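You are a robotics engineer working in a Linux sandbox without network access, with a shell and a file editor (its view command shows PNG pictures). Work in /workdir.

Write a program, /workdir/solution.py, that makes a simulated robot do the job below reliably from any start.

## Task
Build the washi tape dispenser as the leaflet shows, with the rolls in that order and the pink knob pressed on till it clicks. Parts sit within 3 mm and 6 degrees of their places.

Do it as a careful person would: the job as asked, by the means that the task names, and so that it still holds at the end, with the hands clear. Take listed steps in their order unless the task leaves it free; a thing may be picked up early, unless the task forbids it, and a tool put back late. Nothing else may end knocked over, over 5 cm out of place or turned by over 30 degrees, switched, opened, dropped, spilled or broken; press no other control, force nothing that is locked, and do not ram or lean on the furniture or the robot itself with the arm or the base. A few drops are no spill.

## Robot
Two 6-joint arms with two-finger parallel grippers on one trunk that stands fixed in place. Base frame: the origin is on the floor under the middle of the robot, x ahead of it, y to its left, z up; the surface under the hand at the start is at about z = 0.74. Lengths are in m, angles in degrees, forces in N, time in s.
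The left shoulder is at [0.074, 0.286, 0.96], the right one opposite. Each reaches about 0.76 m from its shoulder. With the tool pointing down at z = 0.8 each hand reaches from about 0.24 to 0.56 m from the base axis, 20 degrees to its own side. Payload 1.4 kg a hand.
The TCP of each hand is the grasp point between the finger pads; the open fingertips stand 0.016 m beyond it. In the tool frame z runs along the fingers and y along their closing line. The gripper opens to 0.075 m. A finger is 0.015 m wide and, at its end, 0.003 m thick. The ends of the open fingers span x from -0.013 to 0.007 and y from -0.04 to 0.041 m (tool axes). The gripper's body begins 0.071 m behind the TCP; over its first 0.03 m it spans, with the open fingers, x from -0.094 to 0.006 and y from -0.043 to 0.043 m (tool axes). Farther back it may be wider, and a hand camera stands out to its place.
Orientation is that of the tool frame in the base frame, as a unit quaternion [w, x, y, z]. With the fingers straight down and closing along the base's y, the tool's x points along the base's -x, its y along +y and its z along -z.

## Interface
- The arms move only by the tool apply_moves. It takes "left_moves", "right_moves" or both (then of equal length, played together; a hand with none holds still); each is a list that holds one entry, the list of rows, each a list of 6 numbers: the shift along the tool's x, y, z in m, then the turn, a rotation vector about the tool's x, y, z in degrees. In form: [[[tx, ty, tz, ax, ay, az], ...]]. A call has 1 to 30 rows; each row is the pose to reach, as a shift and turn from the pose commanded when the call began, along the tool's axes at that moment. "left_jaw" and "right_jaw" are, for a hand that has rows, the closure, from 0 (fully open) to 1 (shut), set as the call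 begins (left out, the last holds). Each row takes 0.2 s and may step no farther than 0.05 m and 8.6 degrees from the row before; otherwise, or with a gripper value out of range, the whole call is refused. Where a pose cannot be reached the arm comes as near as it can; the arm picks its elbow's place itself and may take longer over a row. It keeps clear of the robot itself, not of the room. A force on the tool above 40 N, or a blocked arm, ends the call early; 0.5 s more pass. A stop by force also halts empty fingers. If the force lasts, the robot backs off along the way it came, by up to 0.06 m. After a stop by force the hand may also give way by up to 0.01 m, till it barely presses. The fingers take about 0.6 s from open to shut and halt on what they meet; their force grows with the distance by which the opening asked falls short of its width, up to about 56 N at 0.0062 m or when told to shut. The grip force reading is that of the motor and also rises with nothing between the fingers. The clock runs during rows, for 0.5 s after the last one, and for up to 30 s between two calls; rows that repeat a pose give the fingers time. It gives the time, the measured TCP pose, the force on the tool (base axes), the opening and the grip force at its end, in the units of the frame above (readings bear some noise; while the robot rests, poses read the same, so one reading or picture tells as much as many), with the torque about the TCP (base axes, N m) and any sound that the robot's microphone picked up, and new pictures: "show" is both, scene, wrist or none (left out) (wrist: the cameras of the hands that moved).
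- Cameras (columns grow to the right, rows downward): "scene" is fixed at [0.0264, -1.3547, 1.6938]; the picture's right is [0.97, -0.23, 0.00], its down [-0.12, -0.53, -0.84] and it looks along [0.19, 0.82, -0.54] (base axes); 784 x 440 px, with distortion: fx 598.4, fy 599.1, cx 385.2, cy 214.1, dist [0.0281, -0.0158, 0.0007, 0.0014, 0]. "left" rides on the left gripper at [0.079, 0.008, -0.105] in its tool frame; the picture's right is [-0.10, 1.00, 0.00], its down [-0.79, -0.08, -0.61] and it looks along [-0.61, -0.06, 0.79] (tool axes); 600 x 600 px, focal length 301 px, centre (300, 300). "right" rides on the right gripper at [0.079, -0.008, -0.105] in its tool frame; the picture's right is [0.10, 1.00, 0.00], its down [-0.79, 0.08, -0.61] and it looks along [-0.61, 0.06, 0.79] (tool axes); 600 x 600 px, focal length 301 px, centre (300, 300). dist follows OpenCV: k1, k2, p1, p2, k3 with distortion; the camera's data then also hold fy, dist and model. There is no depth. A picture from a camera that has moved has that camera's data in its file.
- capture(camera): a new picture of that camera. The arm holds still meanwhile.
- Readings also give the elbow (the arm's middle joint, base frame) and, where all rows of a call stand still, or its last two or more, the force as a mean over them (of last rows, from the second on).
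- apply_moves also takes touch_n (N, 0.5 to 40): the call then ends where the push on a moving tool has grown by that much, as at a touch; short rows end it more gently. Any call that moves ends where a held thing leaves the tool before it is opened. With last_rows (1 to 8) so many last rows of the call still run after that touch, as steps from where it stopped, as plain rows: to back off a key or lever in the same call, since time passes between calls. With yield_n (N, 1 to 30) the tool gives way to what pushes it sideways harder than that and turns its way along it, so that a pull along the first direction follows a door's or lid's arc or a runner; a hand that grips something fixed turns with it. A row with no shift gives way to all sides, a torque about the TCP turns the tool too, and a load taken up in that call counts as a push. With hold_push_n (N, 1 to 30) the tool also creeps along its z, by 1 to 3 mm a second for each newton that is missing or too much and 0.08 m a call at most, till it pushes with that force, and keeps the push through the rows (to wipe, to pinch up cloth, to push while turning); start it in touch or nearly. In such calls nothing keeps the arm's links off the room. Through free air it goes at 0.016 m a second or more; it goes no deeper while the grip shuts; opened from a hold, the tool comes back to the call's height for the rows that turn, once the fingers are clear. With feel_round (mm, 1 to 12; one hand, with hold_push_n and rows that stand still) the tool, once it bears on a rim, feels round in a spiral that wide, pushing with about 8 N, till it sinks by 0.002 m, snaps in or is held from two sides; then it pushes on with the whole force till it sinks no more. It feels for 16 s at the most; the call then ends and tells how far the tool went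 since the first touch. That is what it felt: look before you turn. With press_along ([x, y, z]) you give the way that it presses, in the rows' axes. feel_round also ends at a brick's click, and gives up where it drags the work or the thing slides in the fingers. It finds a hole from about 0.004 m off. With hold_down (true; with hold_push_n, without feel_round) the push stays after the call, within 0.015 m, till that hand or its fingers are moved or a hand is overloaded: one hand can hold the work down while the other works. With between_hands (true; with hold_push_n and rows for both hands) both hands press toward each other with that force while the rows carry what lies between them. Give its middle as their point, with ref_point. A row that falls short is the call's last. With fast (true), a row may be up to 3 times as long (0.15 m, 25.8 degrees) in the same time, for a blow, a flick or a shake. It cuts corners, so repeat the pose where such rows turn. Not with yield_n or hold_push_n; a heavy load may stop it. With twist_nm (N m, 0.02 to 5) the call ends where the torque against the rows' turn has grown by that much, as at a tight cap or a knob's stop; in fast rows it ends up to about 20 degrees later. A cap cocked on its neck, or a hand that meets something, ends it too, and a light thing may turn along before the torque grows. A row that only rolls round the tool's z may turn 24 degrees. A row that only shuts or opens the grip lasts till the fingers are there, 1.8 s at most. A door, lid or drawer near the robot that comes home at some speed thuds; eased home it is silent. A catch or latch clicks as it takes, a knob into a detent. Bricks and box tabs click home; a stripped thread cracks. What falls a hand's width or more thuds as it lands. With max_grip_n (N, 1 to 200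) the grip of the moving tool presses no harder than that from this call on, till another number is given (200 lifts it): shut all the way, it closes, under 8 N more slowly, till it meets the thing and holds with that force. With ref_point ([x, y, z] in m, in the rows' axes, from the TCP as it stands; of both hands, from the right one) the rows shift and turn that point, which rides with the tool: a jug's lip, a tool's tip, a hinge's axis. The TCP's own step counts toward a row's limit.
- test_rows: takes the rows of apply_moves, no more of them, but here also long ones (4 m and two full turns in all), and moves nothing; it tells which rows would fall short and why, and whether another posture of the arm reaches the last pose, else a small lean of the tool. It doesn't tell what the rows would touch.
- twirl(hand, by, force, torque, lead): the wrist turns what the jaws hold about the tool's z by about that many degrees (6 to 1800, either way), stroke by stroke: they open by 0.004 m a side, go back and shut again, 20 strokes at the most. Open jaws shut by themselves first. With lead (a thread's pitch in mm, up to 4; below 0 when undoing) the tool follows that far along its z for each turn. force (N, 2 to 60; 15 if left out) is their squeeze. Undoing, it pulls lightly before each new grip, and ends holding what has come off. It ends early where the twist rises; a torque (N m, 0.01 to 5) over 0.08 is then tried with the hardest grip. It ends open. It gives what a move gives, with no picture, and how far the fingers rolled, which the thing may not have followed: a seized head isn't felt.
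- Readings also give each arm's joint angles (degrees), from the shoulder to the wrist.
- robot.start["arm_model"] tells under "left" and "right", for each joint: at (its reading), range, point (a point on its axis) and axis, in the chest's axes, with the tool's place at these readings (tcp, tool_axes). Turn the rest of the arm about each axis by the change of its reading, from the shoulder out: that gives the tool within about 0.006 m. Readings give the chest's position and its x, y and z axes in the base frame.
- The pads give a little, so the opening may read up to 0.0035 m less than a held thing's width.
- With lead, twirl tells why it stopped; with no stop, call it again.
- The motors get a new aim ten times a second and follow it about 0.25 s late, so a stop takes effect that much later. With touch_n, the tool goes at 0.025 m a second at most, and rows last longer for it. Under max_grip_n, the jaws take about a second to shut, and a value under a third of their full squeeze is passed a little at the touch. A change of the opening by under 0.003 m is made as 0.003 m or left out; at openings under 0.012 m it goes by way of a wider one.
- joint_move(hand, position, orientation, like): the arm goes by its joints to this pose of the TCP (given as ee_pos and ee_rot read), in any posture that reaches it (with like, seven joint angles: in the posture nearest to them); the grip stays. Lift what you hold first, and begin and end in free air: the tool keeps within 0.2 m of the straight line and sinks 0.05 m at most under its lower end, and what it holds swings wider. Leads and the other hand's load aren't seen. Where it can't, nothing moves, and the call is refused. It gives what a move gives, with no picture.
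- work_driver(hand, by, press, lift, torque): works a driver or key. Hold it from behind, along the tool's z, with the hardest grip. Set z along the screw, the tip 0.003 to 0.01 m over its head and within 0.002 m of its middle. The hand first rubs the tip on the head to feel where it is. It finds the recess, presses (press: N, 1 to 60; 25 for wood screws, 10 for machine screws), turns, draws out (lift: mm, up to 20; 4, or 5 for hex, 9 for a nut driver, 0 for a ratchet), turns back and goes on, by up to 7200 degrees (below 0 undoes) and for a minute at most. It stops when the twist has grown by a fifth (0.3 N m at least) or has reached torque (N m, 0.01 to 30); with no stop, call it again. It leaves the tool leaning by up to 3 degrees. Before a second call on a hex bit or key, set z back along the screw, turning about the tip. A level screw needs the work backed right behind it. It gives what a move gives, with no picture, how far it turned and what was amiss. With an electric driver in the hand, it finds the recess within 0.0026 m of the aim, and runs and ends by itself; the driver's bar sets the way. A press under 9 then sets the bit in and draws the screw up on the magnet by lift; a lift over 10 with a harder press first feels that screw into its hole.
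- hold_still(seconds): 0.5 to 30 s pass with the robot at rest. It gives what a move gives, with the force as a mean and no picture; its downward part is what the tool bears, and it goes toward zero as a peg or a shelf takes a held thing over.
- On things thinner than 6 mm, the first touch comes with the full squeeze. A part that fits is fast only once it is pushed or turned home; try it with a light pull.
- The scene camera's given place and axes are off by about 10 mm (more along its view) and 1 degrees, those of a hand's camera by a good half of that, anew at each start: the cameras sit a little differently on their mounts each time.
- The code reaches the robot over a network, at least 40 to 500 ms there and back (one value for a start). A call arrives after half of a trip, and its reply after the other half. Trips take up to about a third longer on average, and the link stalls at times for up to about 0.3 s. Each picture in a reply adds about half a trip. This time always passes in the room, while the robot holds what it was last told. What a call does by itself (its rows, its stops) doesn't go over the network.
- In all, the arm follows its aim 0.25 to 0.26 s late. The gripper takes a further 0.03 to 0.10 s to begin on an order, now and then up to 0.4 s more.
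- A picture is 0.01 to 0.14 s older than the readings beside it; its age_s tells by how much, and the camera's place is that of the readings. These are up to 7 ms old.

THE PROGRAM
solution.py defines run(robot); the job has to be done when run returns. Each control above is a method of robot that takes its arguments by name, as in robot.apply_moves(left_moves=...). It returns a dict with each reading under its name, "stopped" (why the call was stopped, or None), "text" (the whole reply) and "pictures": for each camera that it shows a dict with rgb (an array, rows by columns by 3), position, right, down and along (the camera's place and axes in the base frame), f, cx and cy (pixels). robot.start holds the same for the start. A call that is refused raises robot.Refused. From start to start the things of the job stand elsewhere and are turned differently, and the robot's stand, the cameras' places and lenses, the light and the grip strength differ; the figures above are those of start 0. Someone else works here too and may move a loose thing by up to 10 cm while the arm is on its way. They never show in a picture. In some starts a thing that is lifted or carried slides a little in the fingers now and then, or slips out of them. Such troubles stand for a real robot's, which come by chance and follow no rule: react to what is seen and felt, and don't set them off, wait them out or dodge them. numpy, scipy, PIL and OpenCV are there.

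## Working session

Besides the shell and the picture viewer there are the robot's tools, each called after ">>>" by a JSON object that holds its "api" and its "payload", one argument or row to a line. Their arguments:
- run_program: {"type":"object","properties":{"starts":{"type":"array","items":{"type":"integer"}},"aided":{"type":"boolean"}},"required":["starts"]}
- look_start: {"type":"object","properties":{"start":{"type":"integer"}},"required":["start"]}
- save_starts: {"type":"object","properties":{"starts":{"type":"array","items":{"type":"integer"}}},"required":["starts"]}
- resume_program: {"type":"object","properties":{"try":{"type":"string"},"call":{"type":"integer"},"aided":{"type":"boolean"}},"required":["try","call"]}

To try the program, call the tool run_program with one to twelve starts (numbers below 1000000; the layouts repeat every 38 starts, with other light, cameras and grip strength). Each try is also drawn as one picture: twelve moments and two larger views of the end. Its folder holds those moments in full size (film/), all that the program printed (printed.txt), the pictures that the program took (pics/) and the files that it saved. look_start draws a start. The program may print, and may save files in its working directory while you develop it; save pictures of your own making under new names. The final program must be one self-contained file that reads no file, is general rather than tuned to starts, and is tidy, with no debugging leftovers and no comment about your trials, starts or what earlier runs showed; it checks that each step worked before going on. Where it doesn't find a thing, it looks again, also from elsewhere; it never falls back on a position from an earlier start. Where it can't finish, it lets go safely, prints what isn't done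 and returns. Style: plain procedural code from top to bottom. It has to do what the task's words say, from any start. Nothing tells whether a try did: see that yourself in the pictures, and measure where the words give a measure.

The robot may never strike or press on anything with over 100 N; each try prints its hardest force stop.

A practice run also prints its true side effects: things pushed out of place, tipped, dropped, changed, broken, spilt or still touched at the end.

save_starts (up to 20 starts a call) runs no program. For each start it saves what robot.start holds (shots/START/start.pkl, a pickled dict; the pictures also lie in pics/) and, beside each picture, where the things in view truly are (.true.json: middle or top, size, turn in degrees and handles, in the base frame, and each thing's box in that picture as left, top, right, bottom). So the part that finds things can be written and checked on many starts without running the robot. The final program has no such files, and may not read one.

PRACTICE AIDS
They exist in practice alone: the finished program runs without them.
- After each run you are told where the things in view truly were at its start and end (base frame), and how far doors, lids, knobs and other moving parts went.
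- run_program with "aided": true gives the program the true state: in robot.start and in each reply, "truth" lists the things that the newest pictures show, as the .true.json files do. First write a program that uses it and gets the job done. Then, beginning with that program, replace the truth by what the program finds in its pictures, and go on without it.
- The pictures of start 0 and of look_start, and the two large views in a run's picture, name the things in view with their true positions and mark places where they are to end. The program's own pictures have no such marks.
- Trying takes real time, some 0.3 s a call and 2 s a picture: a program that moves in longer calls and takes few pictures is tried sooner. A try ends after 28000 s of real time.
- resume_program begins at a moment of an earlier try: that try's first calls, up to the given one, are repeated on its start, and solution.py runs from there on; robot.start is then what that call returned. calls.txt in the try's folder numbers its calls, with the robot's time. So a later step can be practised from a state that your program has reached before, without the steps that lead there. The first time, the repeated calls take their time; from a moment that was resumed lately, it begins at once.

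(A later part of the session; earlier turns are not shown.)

```bash
cd /workdir && head -c 29000 src/h_hands.py
```

```text
# ---------------------------------------------------------------- picking and placing

SEARCH = [(x * MM, z * MM) for x, z in ((0, 0), (0, 0.5), (0, -0.5), (0, 1.5), (0, 0), (1, 0), (-1, 0), (0, -1.5), (0, 0), (1, 1), (-1, 1), (0, 2.5), (0, -2.5))]


def distance(A, B):
    return np.linalg.norm((A - B)[..., :3, 3], axis=-1)


def close_views(robot, hand, point, count):
    """Views of a point from unlike sides, each with the point clear of the fingers."""
    turns = products(rz(np.arange(-80, 81, 20)), ry(-np.arange(-30, 61, 10)) @ DOWN)
    tools = shift(*point) @ products(turns, shift(z=[-0.13, -0.2]))
    q = angles_for(hand, tools)
    able = (leeway(hand, q) > 4) & (tools[:, 2, 3] > BOARD_TOP + 0.11)
    if able.any():
        able[able] = arm_clearance(hand, q[able], arms[hand]["width"], obstacles(hand), load_of(hand)) > 0.02
    tools, cost = tools[able], (0.3 * reach_cost(hand, tools, UP) + 3 * tools[:, 2, 2] + 8 * distance(tools, shift(*point)))[able]
    for _ in range(count if able.any() else 0):
        target = tools[cost.argmin()]
        cost = cost + 3 * np.exp(-distance(tools @ arms[hand]["mount"], target @ arms[hand]["mount"]) / 0.08)
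        travel(robot, hand, target)
        yield snap(robot, hand)


def nearest_hands(point):
    return sorted(HANDS, key=lambda hand: (held_by(hand) is not None, -SIDE[hand] * (point[1] - where("base")[1, 3])))


def find(robot, name):
    """Searches for a part that is not where it was, first near that place."""
    last = np.r_[things[name]["last"][:2], BOARD_TOP]
    for hand in nearest_hands(last):
        park(robot, OTHER[hand])
        set_jaw(robot, hand, FULL_OPENING)
        if any(spot([view], name) for view in close_views(robot, hand, last, 2)) or spot(overviews(robot, hand, OVERVIEWS), name):
            return
    raise Failed(f"the {name} is not in sight")


def assembly():
    """The names and solids of the base and of the cheeks in it."""
    cheeks = [name for name in ("left cheek", "right cheek") if things[name]["on"] == "base"]
    return ["base"] + cheeks, BASE["solids"] + [moved(body, GOALS[name][:3, 3]) for name in cheeks for body in CHEEK["solids"]]


def see_base(view):
    """Measures where the base stands, by its own edges and those of the cheeks in it."""
    names, solids = assembly()
    others = surroundings(view, *names)
    T, share = fit(view, solids, where("base"), others, (3, 3, 2, 1, 1, 1.5), reaches=(10, 5, 3))
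    log("base", share, dp(inv(where("base")) @ T))
    if share < 0.78:
        far, far_share = fit(view, solids, where("base"), others, (8, 8, 3, 1, 1, 4), reaches=(26, 18, 10, 5, 3))
        log("base wide", far_share, dp(inv(where("base")) @ far))
        if far_share > share + 0.05:
            T, share = far, far_share
    things["base"]["seen"] = share > 0.55
    if not things["base"]["seen"]:
        raise Failed("the base is not where it was")
    record("base", T)


def find_base_again(robot):
    """Searches for the base around its last place."""
    names, solids = assembly()
    last, steps = where("base"), np.arange(-0.11, 0.111, 0.003)
    candidates = products(shift(*np.meshgrid(steps, steps)).reshape(-1, 4, 4) @ last, rz(np.arange(-30, 31, 3)))
    for hand in nearest_hands(last[:3, 3]):
        park(robot, OTHER[hand])
        for view in close_views(robot, hand, last[:3, 3], 3):
            record("base", last)
            record("base", best_of(view, solids, last, candidates, surroundings(view, *names)))
            try:
                return see_base(view)
            except Failed:
                record("base", last)
    raise Failed("the base is not in sight")


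def see_grip(view, name, least_share=0.6):
    """Measures how a part sits in the fingers. A large slip is believed only if it suits the picture better."""
    hand, solids, others = view["hand"], things[name]["kind"]["solids"], surroundings(view, name)
    T, share = fit(view, solids, where(name), others, (1.5, 0.7, 1.5, 1, 3, 1), tool(hand), (4, 3))
    log("grip", name, share, dp(inv(tool(hand)) @ T @ inv(things[name]["pose"])))
    if share < 0.9:
        slipped, wide_share = fit(view, solids, where(name), others, (6, 0.7, 6, 1, 12, 1), tool(hand), (22, 16, 10, 5, 3))
        log("grip wide", name, wide_share, dp(inv(tool(hand)) @ slipped @ inv(things[name]["pose"])))
        if wide_share > share + 0.08:
            T, share = slipped, wide_share
    if share > least_share:
        record(name, T, hand)


def inspect(robot, hand, name, near):
    """Holds a part before the bare board, close to the pose near, and measures how it sits in the fingers."""
    arm, grip, scene = arms[hand], things[name]["pose"], obstacles(hand)
    steps = np.arange(-0.12, 0.121, 0.03)
    tools = products(shift(*np.meshgrid(steps, steps, (0, 0.03))).reshape(-1, 4, 4) @ near @ inv(grip), ry([0, 12]))
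    tools = tools[leeway(hand, angles_for(hand, tools)) > 1]
    tools = tools[arm_clearance(hand, angles_for(hand, tools), arm["width"], scene, load_of(hand)) > 0.012]
    margin = 0.02 * np.c_[np.cos(np.arange(60)), np.sin(np.arange(60)), np.zeros(60)]
    sights = carry(inv(arm["mount"]) @ grip, things[name]["kind"]["inner"][:60]) + margin
    sights /= np.linalg.norm(sights, axis=1, keepdims=True)
    merits = []
    for T in tools:
        camera = T @ arm["mount"]
        bare = abs(cast(scene[2:], camera[:3, 3], sights @ camera[:3, :3].T)[1] - np.log(SLATE)).max(1) < 0.01
        merits.append(bare.mean() - np.linalg.norm(unpose(inv(T @ grip) @ near) * [1.2, 1.2, 1.2, 0.3, 0.3, 0.3]))
    if merits:
        travel(robot, hand, tools[np.argmax(merits)])
    see_grip(snap(robot, hand), name)


def take_hold(robot, hand, name, hold):
    """Shuts the fingers on a part after a close look. Returns its pose in the tool's frame."""
    what = things[name]["kind"]
    set_jaw(robot, hand, hold["width"] + PLAY)
    for _ in range(3):
        expected = where(name)
        travel(robot, hand, shift(*UP) @ best_hold(hand, name, expected, hold))
        T, sureness = measure(snap(robot, hand), name, expected, (5, 5, 1.5, 4, 4, 5), search=True)
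        if sureness < 0.55:
            lose(name)
            raise Failed(f"the {name} is not where it was")
        record(name, T, things[name]["on"])
        if distance(T, expected) < 5 * MM:
            break
    tools = T @ what["symmetries"] @ hold["tool"]
    target = tools[np.einsum("nij,ij->n", tools[:, :3, :3], tool(hand)[:3, :3]).argmax()]
    slide(robot, hand, target)
    settle(robot, hand, target, 1.6 * MM, 2)
    log("at grasp", dp(inv(target) @ tool(hand)))
    set_jaw(robot, hand, 0, what["squeeze"])
    log("width", arms[hand]["width"] / MM, hold["width"] / MM)
    if not -5 * MM < arms[hand]["width"] - hold["width"] < 2 * MM:
        raise Failed(f"the fingers missed the {name}")
    x, _, z, _, pitch, _ = unpose(inv(tool(hand)) @ target)
    return pose([x, 0, z, 0, pitch, 0]) @ inv(target) @ T


def pick(robot, hand, name, hold):
    park(robot, OTHER[hand])
    grip = take_hold(robot, hand, name, hold)
    things[name].update(on=hand, width=arms[hand]["width"], pose=grip)
    slide(robot, hand, shift(*UP) @ tool(hand))


def present_hold(hand):
    return dict(tool=inv(things[held_by(hand)]["pose"]), width=arms[hand]["width"])


def carrying_pose(hand, name, T, approach, play):
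    """The part's pose, alike to T by symmetry, at which the hand that has it is most at ease."""
    return best_hold(hand, name, T, present_hold(hand), approach, play) @ things[name]["pose"]


def bring_to(robot, hand, name, T, move=slide, **options):
    return move(robot, hand, T @ inv(things[name]["pose"]), **options)


def let_go(robot, hand, name, play, on=None):
    """Opens the fingers by some play and lifts the hand away."""
    record(name, where(name), on)
    set_jaw(robot, hand, things[name]["width"] + play)
    slide(robot, hand, shift(*UP) @ tool(hand))


def set_down(robot, hand, name, place):
    T = carrying_pose(hand, name, place, UP, PLAY)
    bring_to(robot, hand, name, shift(z=0.015) @ T, travel)
    see_grip(snap(robot, hand), name)
    bring_to(robot, hand, name, shift(z=-MM) @ T)
    log("set down", dp(inv(shift(*T[:3, 3])) @ where(name) @ inv(T) @ shift(*T[:3, 3])))
    let_go(robot, hand, name, PLAY)


def put_away(robot, hand):
    """Sets what the hand holds down on a free part of the board."""
    name = held_by(hand)
    places = resting_places(name)
    costs, _ = hold_costs(hand, dict(things[name]["kind"], grasps=[present_hold(hand)]), places, room(name), UP, PLAY)
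    set_down(robot, hand, name, places[costs.argmin()])


def entry(name, end, aside):
    """A part's way into its place, in the base's frame: one end of its foot goes in first and finds the end wall."""
    axis, half, foot, depth, tilt = things[name]["kind"]["tenon"]
    along, across = np.eye(3)[axis] * end, np.eye(3)[1 - axis]
    edge = shift(*(half * along + [0, 0, foot]))
    dip = 2 * half * np.sin(tilt * DEG)
    stages = np.array([(1, -2.5, depth + 5 * MM), (1, -2.5, depth - dip - MM), (1, 1.5, depth - dip - 2 * MM),
                       (0.5, 1, depth / 2 - dip / 2 - 3 * MM), (0, 0, -4 * MM)])
    steps = [stages[0]] + [step for a, b, n in zip(stages, stages[1:], (5, 4, 3, 3)) for step in np.linspace(a, b, n + 1)[1:]]
    return np.array([shift(*(along * inward * MM * bool(tilt) + across * aside + [0, 0, height])) @ GOALS[name] @ edge
                     @ pose(np.r_[0, 0, 0, np.cross([0, 0, 1], along) * lean * tilt * DEG]) @ inv(edge) for lean, inward, height in steps])


def offset(name):
    """How far a part is from its goal, along the base's axes."""
    return (inv(where("base")) @ where(name) - GOALS[name])[:3, 3]


def seat(robot, hand, name):
    """Lowers a part into its mortise, pocket or slot."""
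    goal = where("base") @ GOALS[name]
    spin = inv(goal) @ carrying_pose(hand, name, goal, UP, 3 * MM)

    def tools(poses):
        return where("base") @ poses @ spin @ inv(things[name]["pose"])

    end = min((1, -1), key=lambda end: reach_cost(hand, tools(entry(name, end, 0)[0]), UP))
    for aside in np.array([0, 0, 0.5, -0.5, 0, 1, -1, 0.5, -0.5, 1.5, -1.5, 0]) * MM:
        inspect(robot, hand, name, shift(z=0.012) @ where("base") @ entry(name, end, 0)[0] @ spin)
        travel(robot, hand, shift(z=0.008) @ tools(entry(name, end, 0)[0]))
        view = snap(robot, hand)
        see_base(view)
        see_grip(view, name, 0.8)
        way = tools(entry(name, end, aside))
        follow(robot, hand, angles_for(hand, np.concatenate([way[:1], way])))
        view = snap(robot, hand)
        see_base(view)
        log("down", name, aside / MM, offset(name) / MM, arms[hand]["force"])
        if offset(name)[2] < 2.5 * MM:
            break
        slide(robot, hand, shift(z=0.012) @ way[0])
    else:
        raise Failed(f"the {name} does not go in")
    let_go(robot, hand, name, 4 * MM if name in ROLLS else 11 * MM, "base")
    things[name]["pose"] = GOALS[name]
    view = snap(robot, hand)
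    see_base(view)
    T, sureness = measure(view, name, where(name), (1, 1, 2, 3, 3, 3))
    log("seated", name, sureness, dp(inv(where(name)) @ T))


def axle_pose(out, x=0.0, z=0.0):
    """The dowel's pose in the base's frame, so far out of its place; its tip is off by x and z at the right cheek."""
    hole = shift(AXLE_X, CHEEK_Y, AXLE_Z)
    return hole @ turn(2, x / (2 * CHEEK_Y)) @ turn(0, -z / (2 * CHEEK_Y)) @ inv(hole) @ shift(y=out) @ GOALS["dowel"]


def thread(robot, hand, name):
    """Pushes the dowel through the cheeks and rolls. Where it sticks, it is drawn back and aimed a little aside."""
    goal = where("base") @ GOALS[name]
    spin = inv(goal) @ carrying_pose(hand, name, goal, DOWEL["approach"], 3 * MM)

    def tool_for(out, x=0.0, z=0.0):
        return where("base") @ (shift(x, 0, z) @ axle_pose(out) if out > 0.13 else axle_pose(out, x, z)) @ spin @ inv(things[name]["pose"])

    inspect(robot, hand, name, shift(z=0.02) @ where("base") @ axle_pose(0.18) @ spin)
    travel(robot, hand, tool_for(0.18))
    view = snap(robot, hand)
    see_base(view)
    see_grip(view, name)
    slide(robot, hand, tool_for(0.175))
    for out in (0.16, 0.142, 0.11, 0.08, 0.05, 0.022, 0.012, -0.001):
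        for x, z in SEARCH:
            slide(robot, hand, tool_for(out, x, z), pace=0.2)
            view = snap(robot, hand)
            see_base(view)
            if out > 0.15:
                see_grip(view, name)
            log("dowel at", out, dp(inv(where("base") @ GOALS[name] @ spin) @ where(name)), arms[hand]["force"])
            if offset(name)[1] < out + 3.5 * MM:
                break
            slide(robot, hand, tool_for(offset(name)[1] + 0.008), pace=0.2)
        else:
            slide(robot, hand, tool_for(0.18), pace=0.3)
            raise Failed("the dowel does not go through")
    let_go(robot, hand, name, 11 * MM, "base")
    things[name]["pose"] = GOALS[name]


def back_dowel(robot):
    """The left hand takes the dowel by its head, to bear the push on the knob."""
    costs, _ = hold_costs("left", DOWEL, where("dowel")[None], room("dowel"), UP, PLAY)
    hold = DOWEL["grasps"][np.argmin(costs[0] + [hold["cost"] for hold in DOWEL["grasps"]])]
    set_jaw(robot, "left", hold["width"] + PLAY)
    travel(robot, "left", shift(*UP) @ best_hold("left", "dowel", where("dowel"), hold))
    see_base(snap(robot, "left"))
    target = best_hold("left", "dowel", where("dowel"), hold)
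    slide(robot, "left", target)
    settle(robot, "left", target, MM)
    set_jaw(robot, "left", 0, DOWEL["squeeze"])
    if abs(arms["left"]["width"] - hold["width"]) > 4 * MM:
        raise Failed("the fingers missed the dowel's head")


def push_together(robot, rests, force):
    """From their aims at rest, both hands push toward each other along the dowel's axis."""
    moves = {}
    for hand, arm in arms.items():
        point = inv(tool(hand)) @ where("dowel")
        levers = ((tool_at(hand, arm["q"] + 1e-5 * np.eye(6)) - tool(hand)) @ point)[:, :3, 3] / 1e-5
        aim = rests[hand] + levers @ where("base")[:3, :3] @ [0, -SIDE[hand], -0.1] * force / STIFFNESS
        steps = int(abs(aim - arm["aim"]).max() / DEG) + 3
        moves[hand] = aim, steps
    steps = max(steps for _, steps in moves.values())
    share = np.minimum(np.arange(1, steps + 3) / steps, 1)[:30, None]
    reply = robot.apply_moves(**{hand + "_moves": rows_to(hand, arms[hand]["aim"] + share * (aim - arms[hand]["aim"])) for hand, (aim, _) in moves.items()})
    note(reply)
    for hand, arm in arms.items():
        arm["aim"] = moves[hand][0]
        log_reply(hand, reply)
    if reply["stopped"]:
        raise Failed("stopped while pressing: " + reply["stopped"])


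def press(robot, hand, name):
    """Feels the knob onto the dowel's peg with light touches, then presses it on till it clicks."""
    goal = where("base") @ GOALS[name]
    spin = inv(goal) @ carrying_pose(hand, name, goal, KNOB["approach"], 3 * MM)

    def tool_for(out, x=0.0, z=0.0):
        return where("base") @ shift(x, -out, z) @ GOALS[name] @ spin @ inv(things[name]["pose"])

    inspect(robot, hand, name, shift(0, -0.03, 0.02) @ goal @ spin)
    travel(robot, hand, tool_for(0.027))
    back_dowel(robot)
    backing = tool("left")
    for x, z in SEARCH * 2:
        if (x, z) == (0, 0):
            slide(robot, hand, tool_for(0.024), pace=0.3)
            view = snap(robot, hand)
            see_base(view)
            see_grip(view, name)
            peg, share = fit(view, DOWEL["solids"][2:], where("dowel"), surroundings(view, "dowel") + [(DOWEL["solids"][:2], where("dowel"))],
                             (1, 3, 0.3, 0.1, 0.1, 0.1), reaches=(8, 4, 3))
            aside = (inv(where("dowel")) @ peg)[0, 3] * (share > 0.45)
            log("peg", share, dp(inv(where("dowel")) @ peg))
        slide(robot, hand, tool_for(0.0125, aside + x, z), pace=0.3)
        settle(robot, hand, tool_for(0.0125, aside + x, z), 0.7 * MM, 2)
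        slide(robot, hand, tool_for(0.002, aside + x, z), pace=0.05)
        log("peck", x / MM, z / MM, offset(name) / MM, (tool("left") - backing)[1, 3] / MM)
        if offset(name)[1] - (tool("left") - backing)[1, 3] > -5.5 * MM:
            rests = {side: arms[side]["aim"] for side in HANDS}
            sounds.clear()
            for force in range(8, 37, 4):
                push_together(robot, rests, force)
                log("push", force, offset(name) / MM, arms["left"]["force"], arms["right"]["force"])
                if clicked():
                    break
            push_together(robot, rests, 0)
            break
    set_jaw(robot, "left", arms["left"]["width"] + PLAY)
    slide(robot, "left", shift(*UP) @ tool("left"))
    if not clicked():
        slide(robot, hand, shift(y=-0.025) @ tool(hand), pace=0.3)
        raise Failed("the knob does not click on")
    let_go(robot, hand, name, PLAY, "base")
    things[name]["pose"] = GOALS[name]


def clicked():
    return any("snap" in sound or "click" in sound for sound in sounds)


# ---------------------------------------------------------------- the job

def lift_clear(robot, hand):
    """Raises a hand that is down among the things; empty fingers open a little first."""
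    take_aim(robot, hand)
    if tool(hand)[2, 3] < BOARD_TOP + 0.09:
        if not held_by(hand):
            set_jaw(robot, hand, arms[hand]["width"] + 8 * MM)
        for way in (shift(*UP) @ tool(hand), tool(hand) @ shift(z=-0.035)):
            if leeway(hand, angles_for(hand, way)) > -2:
                return slide(robot, hand, way)


def recover(robot):
    """After a failed step: frees the hands and makes sure of the base."""
    for hand in HANDS:
        lift_clear(robot, hand)
    if not things["base"]["seen"]:
        find_base_again(robot)
    for hand in HANDS:
        if held_by(hand):
            park(robot, OTHER[hand])
            put_away(robot, hand)


def in_the_way():
    """The loose parts that stand where the dowel or the knob has to pass."""
    return [name for name, thing in things.items() if name in ("bar", "knob") and thing["on"] is None and thing["pose"] is not None
            and clearance(carry(where(name), thing["kind"]["skin"]), [(AXLE_WAY, where("base"))]).min() < 0]


def advance(robot, name):
    """Takes a part to its place, or a step nearer to it."""
    part = (in_the_way() + [name])[0] if name == "dowel" else name
    if things[part]["pose"] is None:
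        find(robot, part)
    hand, hold, stop = plan(part, where("base") @ GOALS[part])
    pick(robot, hand, part, hold)
    if stop is not None:
        set_down(robot, hand, part, stop)
    elif part != name:
        put_away(robot, hand)
    else:
        {"dowel": thread, "knob": press}.get(name, seat)(robot, hand, name)


def install(robot, name):
    upset = False
    for _ in range(12):
        try:
            if upset:
                recover(robot)
            upset = False
            advance(robot, name)
        except Failed as why:
            log("FAILED", why)
            upset, reason = True, why
        if things[name]["on"] == "base" and not upset:
            return dump_state()
    raise Failed(reason if upset else "too many tries")


def run(robot):
    begin(robot)
    try:
        survey(robot)
        dump_state()
        for name in GOALS:
            install(robot, name)
    except (Failed, robot.Refused) as why:
        log("GAVE UP", why)
        print(f"Stopped, as {why}. Not in place:", ", ".join(name for name in GOALS if things[name]["on"] != "base"))
    for hand in HANDS:
        try:
            lift_clear(robot, hand)
            park(robot, hand)
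        except Failed as why:
            log("FAILED", why)
```

```bash
cd /workdir && cat src/z_debug.py build.py ed.py lg.sh resume.py off.py show.py; cat exp/a.py; cat /tmp/plan.py /tmp/why.py; ls runs | tail -20; ls shots | head -50
```

```text
# DEBUG
import pickle, time, os
np.set_printoptions(precision=2, suppress=True, linewidth=200)
DBG = dict(n=0, f=None, t0=time.time(), clock=0, calls=0, truth={})
def log(*a):
    if DBG['f'] is None: DBG['f'] = open('log.txt', 'w', buffering=1)
    print(f"[{DBG['calls']} {DBG['clock']:.0f}s {time.time()-DBG['t0']:.0f}r]", *[round(float(x), 2) if isinstance(x, (float, np.floating)) else x for x in a], file=DBG['f'])
def log_reply(hand, reply):
    DBG['clock'] = reply['clock']
    extra = [l for l in reply['text'].split('\n') if not l.startswith(('left_', 'right_', 'chest', 'clock', 'left joints allow', 'right joints allow', 'stops so far'))]
    if extra: log('TEXT', hand, extra)
    a = arms[hand]
    with open('moves.txt', 'a') as f: print(DBG['calls'], hand, *np.r_[a['motors'] / DEG, (a['aim'] - a['motors']) / DEG, a['force'], reply[hand + '_torque'], tool(hand)[:3, 3] / MM, a['width'] / MM, reply[hand + '_grasp_force']].round(2), file=f)
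def log_view(view):
    view['n'] = DBG['n']; DBG['n'] += 1
    log('VIEW', view['n'], view['hand'])
    cv2.imwrite(f"v{view['n']:03d}.jpg", view['image'][::-1, ::-1, ::-1].clip(0, 255).astype(np.uint8), [1, 95])
    state = dict(view={k: v for k, v in view.items() if k != 'image'}, things={n: {k: v for k, v in t.items() if k != 'kind'} for n, t in things.items()},
                 arms={h: {k: v for k, v in a.items() if k != 'views'} for h, a in arms.items()}, fixtures=[([k for k, v in globals().items() if v is s][0], T) for s, T in fixtures], calls=DBG['calls'])
    pickle.dump(state, open(f"v{view['n']:03d}.pkl", 'wb'))
    return view
def log_fit(view, T, points, good):
    if 'n' not in view: return
    with open(f"v{view['n']:03d}.fit", 'ab') as f: pickle.dump((pixels(view, carry(inv(view['camera']) @ T, points)), good), f)
def dp(T): return unpose(T) / ([MM] * 3 + [DEG] * 3)
def dump_state():
    pickle.dump(dict(things={n: {k: v for k, v in t.items() if k != 'kind'} for n, t in things.items()}, arms={h: {k: v for k, v in a.items() if k != 'views'} for h, a in arms.items()},
                fixtures=[([k for k, v in globals().items() if v is s][0], T) for s, T in fixtures]), open(f"state{DBG['calls']:03d}.pkl", 'wb'))
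    log('STATE', DBG['calls'])
class Counting:
    def __init__(s, r): s.r = r; s.start = r.start; s.Refused = r.Refused
    def __getattr__(s, k):
        f = getattr(s.r, k)
        def g(*a, **b):
            DBG['calls'] += 1
            return f(*a, **b)
        return g
import sys,glob
parts=sorted(glob.glob('/workdir/src/[a-y]_*.py'))+['/workdir/src/z_debug.py']
s=''.join(open(p).read() for p in parts)
open('/workdir/lib.py','w').write(s)
if len(sys.argv)>1: s+='\n\n'+open(sys.argv[1]).read()
else: s+='\n\n_run = run\ndef run(robot):\n    _run(Counting(robot))\n'
open('/workdir/solution.py','w').write(s)
def sub(p,a,b,new):
    p='/workdir/src/'+p; s=open(p).read(); i=s.index(a); j=s.index(b,i) if b else len(s)
    open(p,'w').write(s[:i]+new+s[j:])
def rep(p,a,new,n=1):
    p='/workdir/src/'+p; s=open(p).read(); assert s.count(a)==n,(p,a,s.count(a)); open(p,'w').write(s.replace(a,new))
A,B,C,D,E,F,G,H='a_math.py b_shapes.py c_parts.py d_world.py e_vision.py f_survey.py g_plan.py h_hands.py'.split()
#!/bin/bash
# lg.sh run... : short digest
for r in "$@"; do for d in /workdir/runs/${r}_*; do echo "== $(basename $d) $(tail -1 $d/log.txt | cut -c1-22)"; grep "FAILED\|GAVE\|TEXT" $d/log.txt | cut -c1-170 | head -${N:-14}; echo "downs: $(grep ' down ' $d/log.txt | grep -v 'set down' | awk '{printf "%s ", substr($5,1,3)}') pecks $(grep -c peck $d/log.txt) dowel $(grep -c 'dowel at' $d/log.txt)"; cat $d/printed.txt | tail -5; done; done
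# resume.py run statefile exp : builds solution.py with an embedded state
import sys,pickle,subprocess,base64
run,st,exp=sys.argv[1:4]
subprocess.run(['python3','build.py',exp])
s=pickle.load(open(f'runs/{run}/{st}.pkl','rb')); s.pop('view',None)
open('solution.py','a').write('''

STATE=pickle.loads(__import__('base64').b64decode(%r))
def restore(robot):
    K={"base": BASE, "dowel": DOWEL, "left cheek": CHEEK, "right cheek": CHEEK, "bar": BAR, "knob": KNOB, **ROLLS}
    things.update({k:dict(t,kind=K[k]) for k,t in STATE['things'].items()})
    arms.update({h:dict(a,views=[]) for h,a in STATE['arms'].items()})
    fixtures[:]=[(globals()[k],T) for k,T in STATE['fixtures']]
    return Counting(robot)
''' % base64.b64encode(pickle.dumps(s)))
print('calls',s.get('calls'))
import os,sys
exec(open('/workdir/lib.py').read())
FITS=[]
def log(*a):
    if VERB: print(*[round(float(x),2) if isinstance(x,(float,np.floating)) else x for x in a])
VERB=False
def log_fit(view,T,points,good): FITS.append((view,pixels(view,carry(inv(view['camera'])@T,points)),good))
KINDS={"base": BASE, "dowel": DOWEL, "left cheek": CHEEK, "right cheek": CHEEK, "bar": BAR, "knob": KNOB, **ROLLS}
def load(run,n,state=True):
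    s=pickle.load(open(f'/workdir/runs/{run}/v{n:03d}.pkl','rb')); v=s['view']
    v['image']=np.ascontiguousarray(cv2.imread(f'/workdir/runs/{run}/v{n:03d}.jpg')[::-1,::-1,::-1]).astype(np.float32)
    if state:
        things.clear(); things.update({k:dict(dict(on=None),**t,kind=KINDS[k]) if 'on' not in t else dict(t,kind=KINDS[k]) for k,t in s['things'].items()})
        arms.clear(); arms.update({h:dict(a,views=[]) for h,a in s['arms'].items()})
        fixtures[:]=[(globals()[k],T) for k,T in s['fixtures']]
    return v
def pic(view,sc=1,crop=None,fits=True,im=None):
    im=view['image'] if im is None else im
    im=(255*(im[::-1,::-1,::-1].clip(0,255)/255.)**0.75).astype(np.uint8); im=cv2.resize(im,None,fx=sc,fy=sc,interpolation=cv2.INTER_CUBIC if sc>1 else cv2.INTER_AREA)
    for v,uv,good in FITS if fits else []:
        if v is view:
            for u,g in zip(uv,good): cv2.circle(im,tuple(((599.5-u)*sc*16-8).astype(int).tolist()),12 if sc>1 else 6,(0,255,0) if g else (0,0,255),-1,cv2.LINE_AA,4)
    if crop: x0,y0,x1,y1=[int(c*sc) for c in crop]; im=im[y0:y1,x0:x1]
    return im
def sheet(ims,cols):
    H=max(i.shape[0] for i in ims); W=max(i.shape[1] for i in ims)
    ims=[cv2.copyMakeBorder(i,0,H-i.shape[0],0,W-i.shape[1],0) for i in ims]
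    while len(ims)%cols: ims.append(0*ims[0])
    cv2.imwrite('/workdir/v/m.jpg',np.vstack([np.hstack(ims[i:i+cols]) for i in range(0,len(ims),cols)]),[1,90])

LAY=pickle.load(open('/workdir/layouts.pkl','rb'))
def layout(k):
    load('010_start0',19)
    for a in arms.values(): a.update(true_foot=a['foot'],offsets=np.zeros(6),q=a['park'],width=0.075)
    L=LAY[k]; get=lambda n:[t for t in L if t['name']==n]
    d=get('dowel')[0]['centre']; B=shift(d[0]+.163,d[1],BOARD_TOP); del fixtures[2:]
    for t in things.values(): t.update(on=None,pose=None)
    place_base(B)
    things['dowel']['pose']=B@shift(-.163,0,.021); fixtures.append((DOWEL_RESTS,where('dowel')))
    for h in HANDS: things[h+' cheek']['pose']=B@shift(-.136,.17*SIDE[h],.033); fixtures.append((CHEEK_HOLDER,where(h+' cheek')))
    def tilt(t): return ry(-t['tilt'])
    for n,t in zip(ROLLS,get('patterned roll')): things[n]['pose']=shift(*t['centre'])@tilt(t)@rx(-90)
    for t in get('end knob'): things['knob']['pose']=shift(*t['centre'][:2],t['centre'][2]+.001)@tilt(t)@rx(-90)
    for t in get('tear bar'): things['bar']['pose']=shift(*t['centre'][:2],t['centre'][2]-.002*(t['tilt']<10))@rz(t['yaw']+90)@ry(t['tilt'])
import sys,pickle,cv2,numpy as np,os
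# show.py run cols scale n[:x0,y0,x1,y1] ...
run,cols,sc=sys.argv[1],int(sys.argv[2]),float(sys.argv[3]); ims=[]
for a in sys.argv[4:]:
    n,*c=a.split(':'); raw=n.endswith('r'); n=int(n.rstrip('r')); im=cv2.imread(f'runs/{run}/v{n:03d}.jpg'); im=(255*(im/255.)**0.75).astype(np.uint8)
    im=cv2.resize(im,None,fx=sc,fy=sc,interpolation=cv2.INTER_CUBIC if sc>1 else cv2.INTER_AREA)
    if os.path.exists(f'runs/{run}/v{n:03d}.fit') and not raw:
        f=open(f'runs/{run}/v{n:03d}.fit','rb')
        while True:
            try: uv,good=pickle.load(f)
            except EOFError: break
            for u,g in zip(uv,good): cv2.circle(im,tuple(((599.5-u)*sc*16-8).astype(int).tolist()),12 if sc>1 else 6,(0,255,0) if g else (0,0,255),-1,cv2.LINE_AA,4)
    if c:
        x0,y0,x1,y1=[int(int(v)*sc) for v in c[0].split(',')]; im=im[y0:y1,x0:x1].copy()
    cv2.putText(im,str(n),(4,18),0,0.6,(255,255,0),2); ims.append(im)
H=max(i.shape[0] for i in ims); W=max(i.shape[1] for i in ims)
ims=[cv2.copyMakeBorder(i,0,H-i.shape[0],0,W-i.shape[1],0) for i in ims]
while len(ims)%cols: ims.append(0*ims[0])
cv2.imwrite('v/m.jpg',np.vstack([np.hstack(ims[i:i+cols]) for i in range(0,len(ims),cols)]),[1,90])
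def run(robot):
    robot=restore(robot)
    for hand in HANDS: take_aim(robot,hand)
    things['base']['seen']=True
    things['yellow'].update(on=None,pose=None,last=np.array([.43,-.23,.8]))
    things['dowel']['pose']=shift(.255,.033,.7665)
    find(robot,'yellow')
    for name in ["dowel","knob","bar"]:
        try: install(robot,name)
        except Failed as e: log("GAVE UP",name,e); return
    things['base']['pose']=shift(.05,-.06)@things['base']['pose']@rz(12)
    t=time.time(); find_base_again(robot); log(time.time()-t, dp(where('base')))
exec(open('/workdir/off.py').read())
def log(*a):
    global LAST; LAST=a
for k in (map(int,sys.argv[1:]) if sys.argv[1:] else sorted(LAY)):
    layout(k); out=[]; t0=time.time()
    for name,G in GOALS.items():
        if things[name]['pose'] is None: continue
        s=name[:3]+':'
        for i in range(4):
            try: hand,hold,stop=plan(name,where('base')@G)
            except Failed: s+='FAIL'; break
            s+=f"{hand[0].upper()}{LAST[3]}"
            if stop is None: s+=f"({LAST[4]:.1f},{LAST[5]:.1f})"; break
            s+=f"({LAST[4]:.1f})>"; record(name,stop)
        record(name,where('base')@G,'base'); out.append(s)
    print(k,' '.join(out),f"{time.time()-t0:.0f}s",flush=True)
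exec(open('/workdir/off.py').read())
def why(name):
    what=things[name]['kind']; T=where(name); sc=room(name)
    names=['platform','table','board','leaflet']+['fix']*(len(fixtures)-4)+[k for k,t in things.items() if k!=name and t['pose'] is not None]
    print(name,dp(T))
    for hand in HANDS:
      for g,hold in enumerate(what['grasps']):
        tools=T@what['symmetries']@hold['tool']; c=reach_cost(hand,tools,UP); ok=np.isfinite(c)
        if ok.any():
            q=angles_for(hand,tools[ok])
            gaps=np.array([arm_clearance(hand,q,min(hold['width']+PLAY,FULL_OPENING),[s]) for s in sc])
            b=gaps.min(0).argmax(); print(' ',hand,g,ok.sum(),(np.sort(gaps.min(0))[::-1][:3]/MM).round(1),'cost',c[ok][b].round(1),names[gaps[:,b].argmin()],q[b]/DEG)
014_start0
015_start0
016_start0
017_start0
018_start0
019_start0
020_start0
021_start0
022_start0
023_start0
024_start0
025_start0
026_start0
027_start0
028_start1
028_start2
028_start3
028_start4
028_start5
028_start6
0
1
10
11
12
13
14
15
16
17
18
19
2
20
21
22
23
24
25
26
27
28
29
3
30
31
32
33
34
35
36
37
38
39
4
5
6
7
8
9
```

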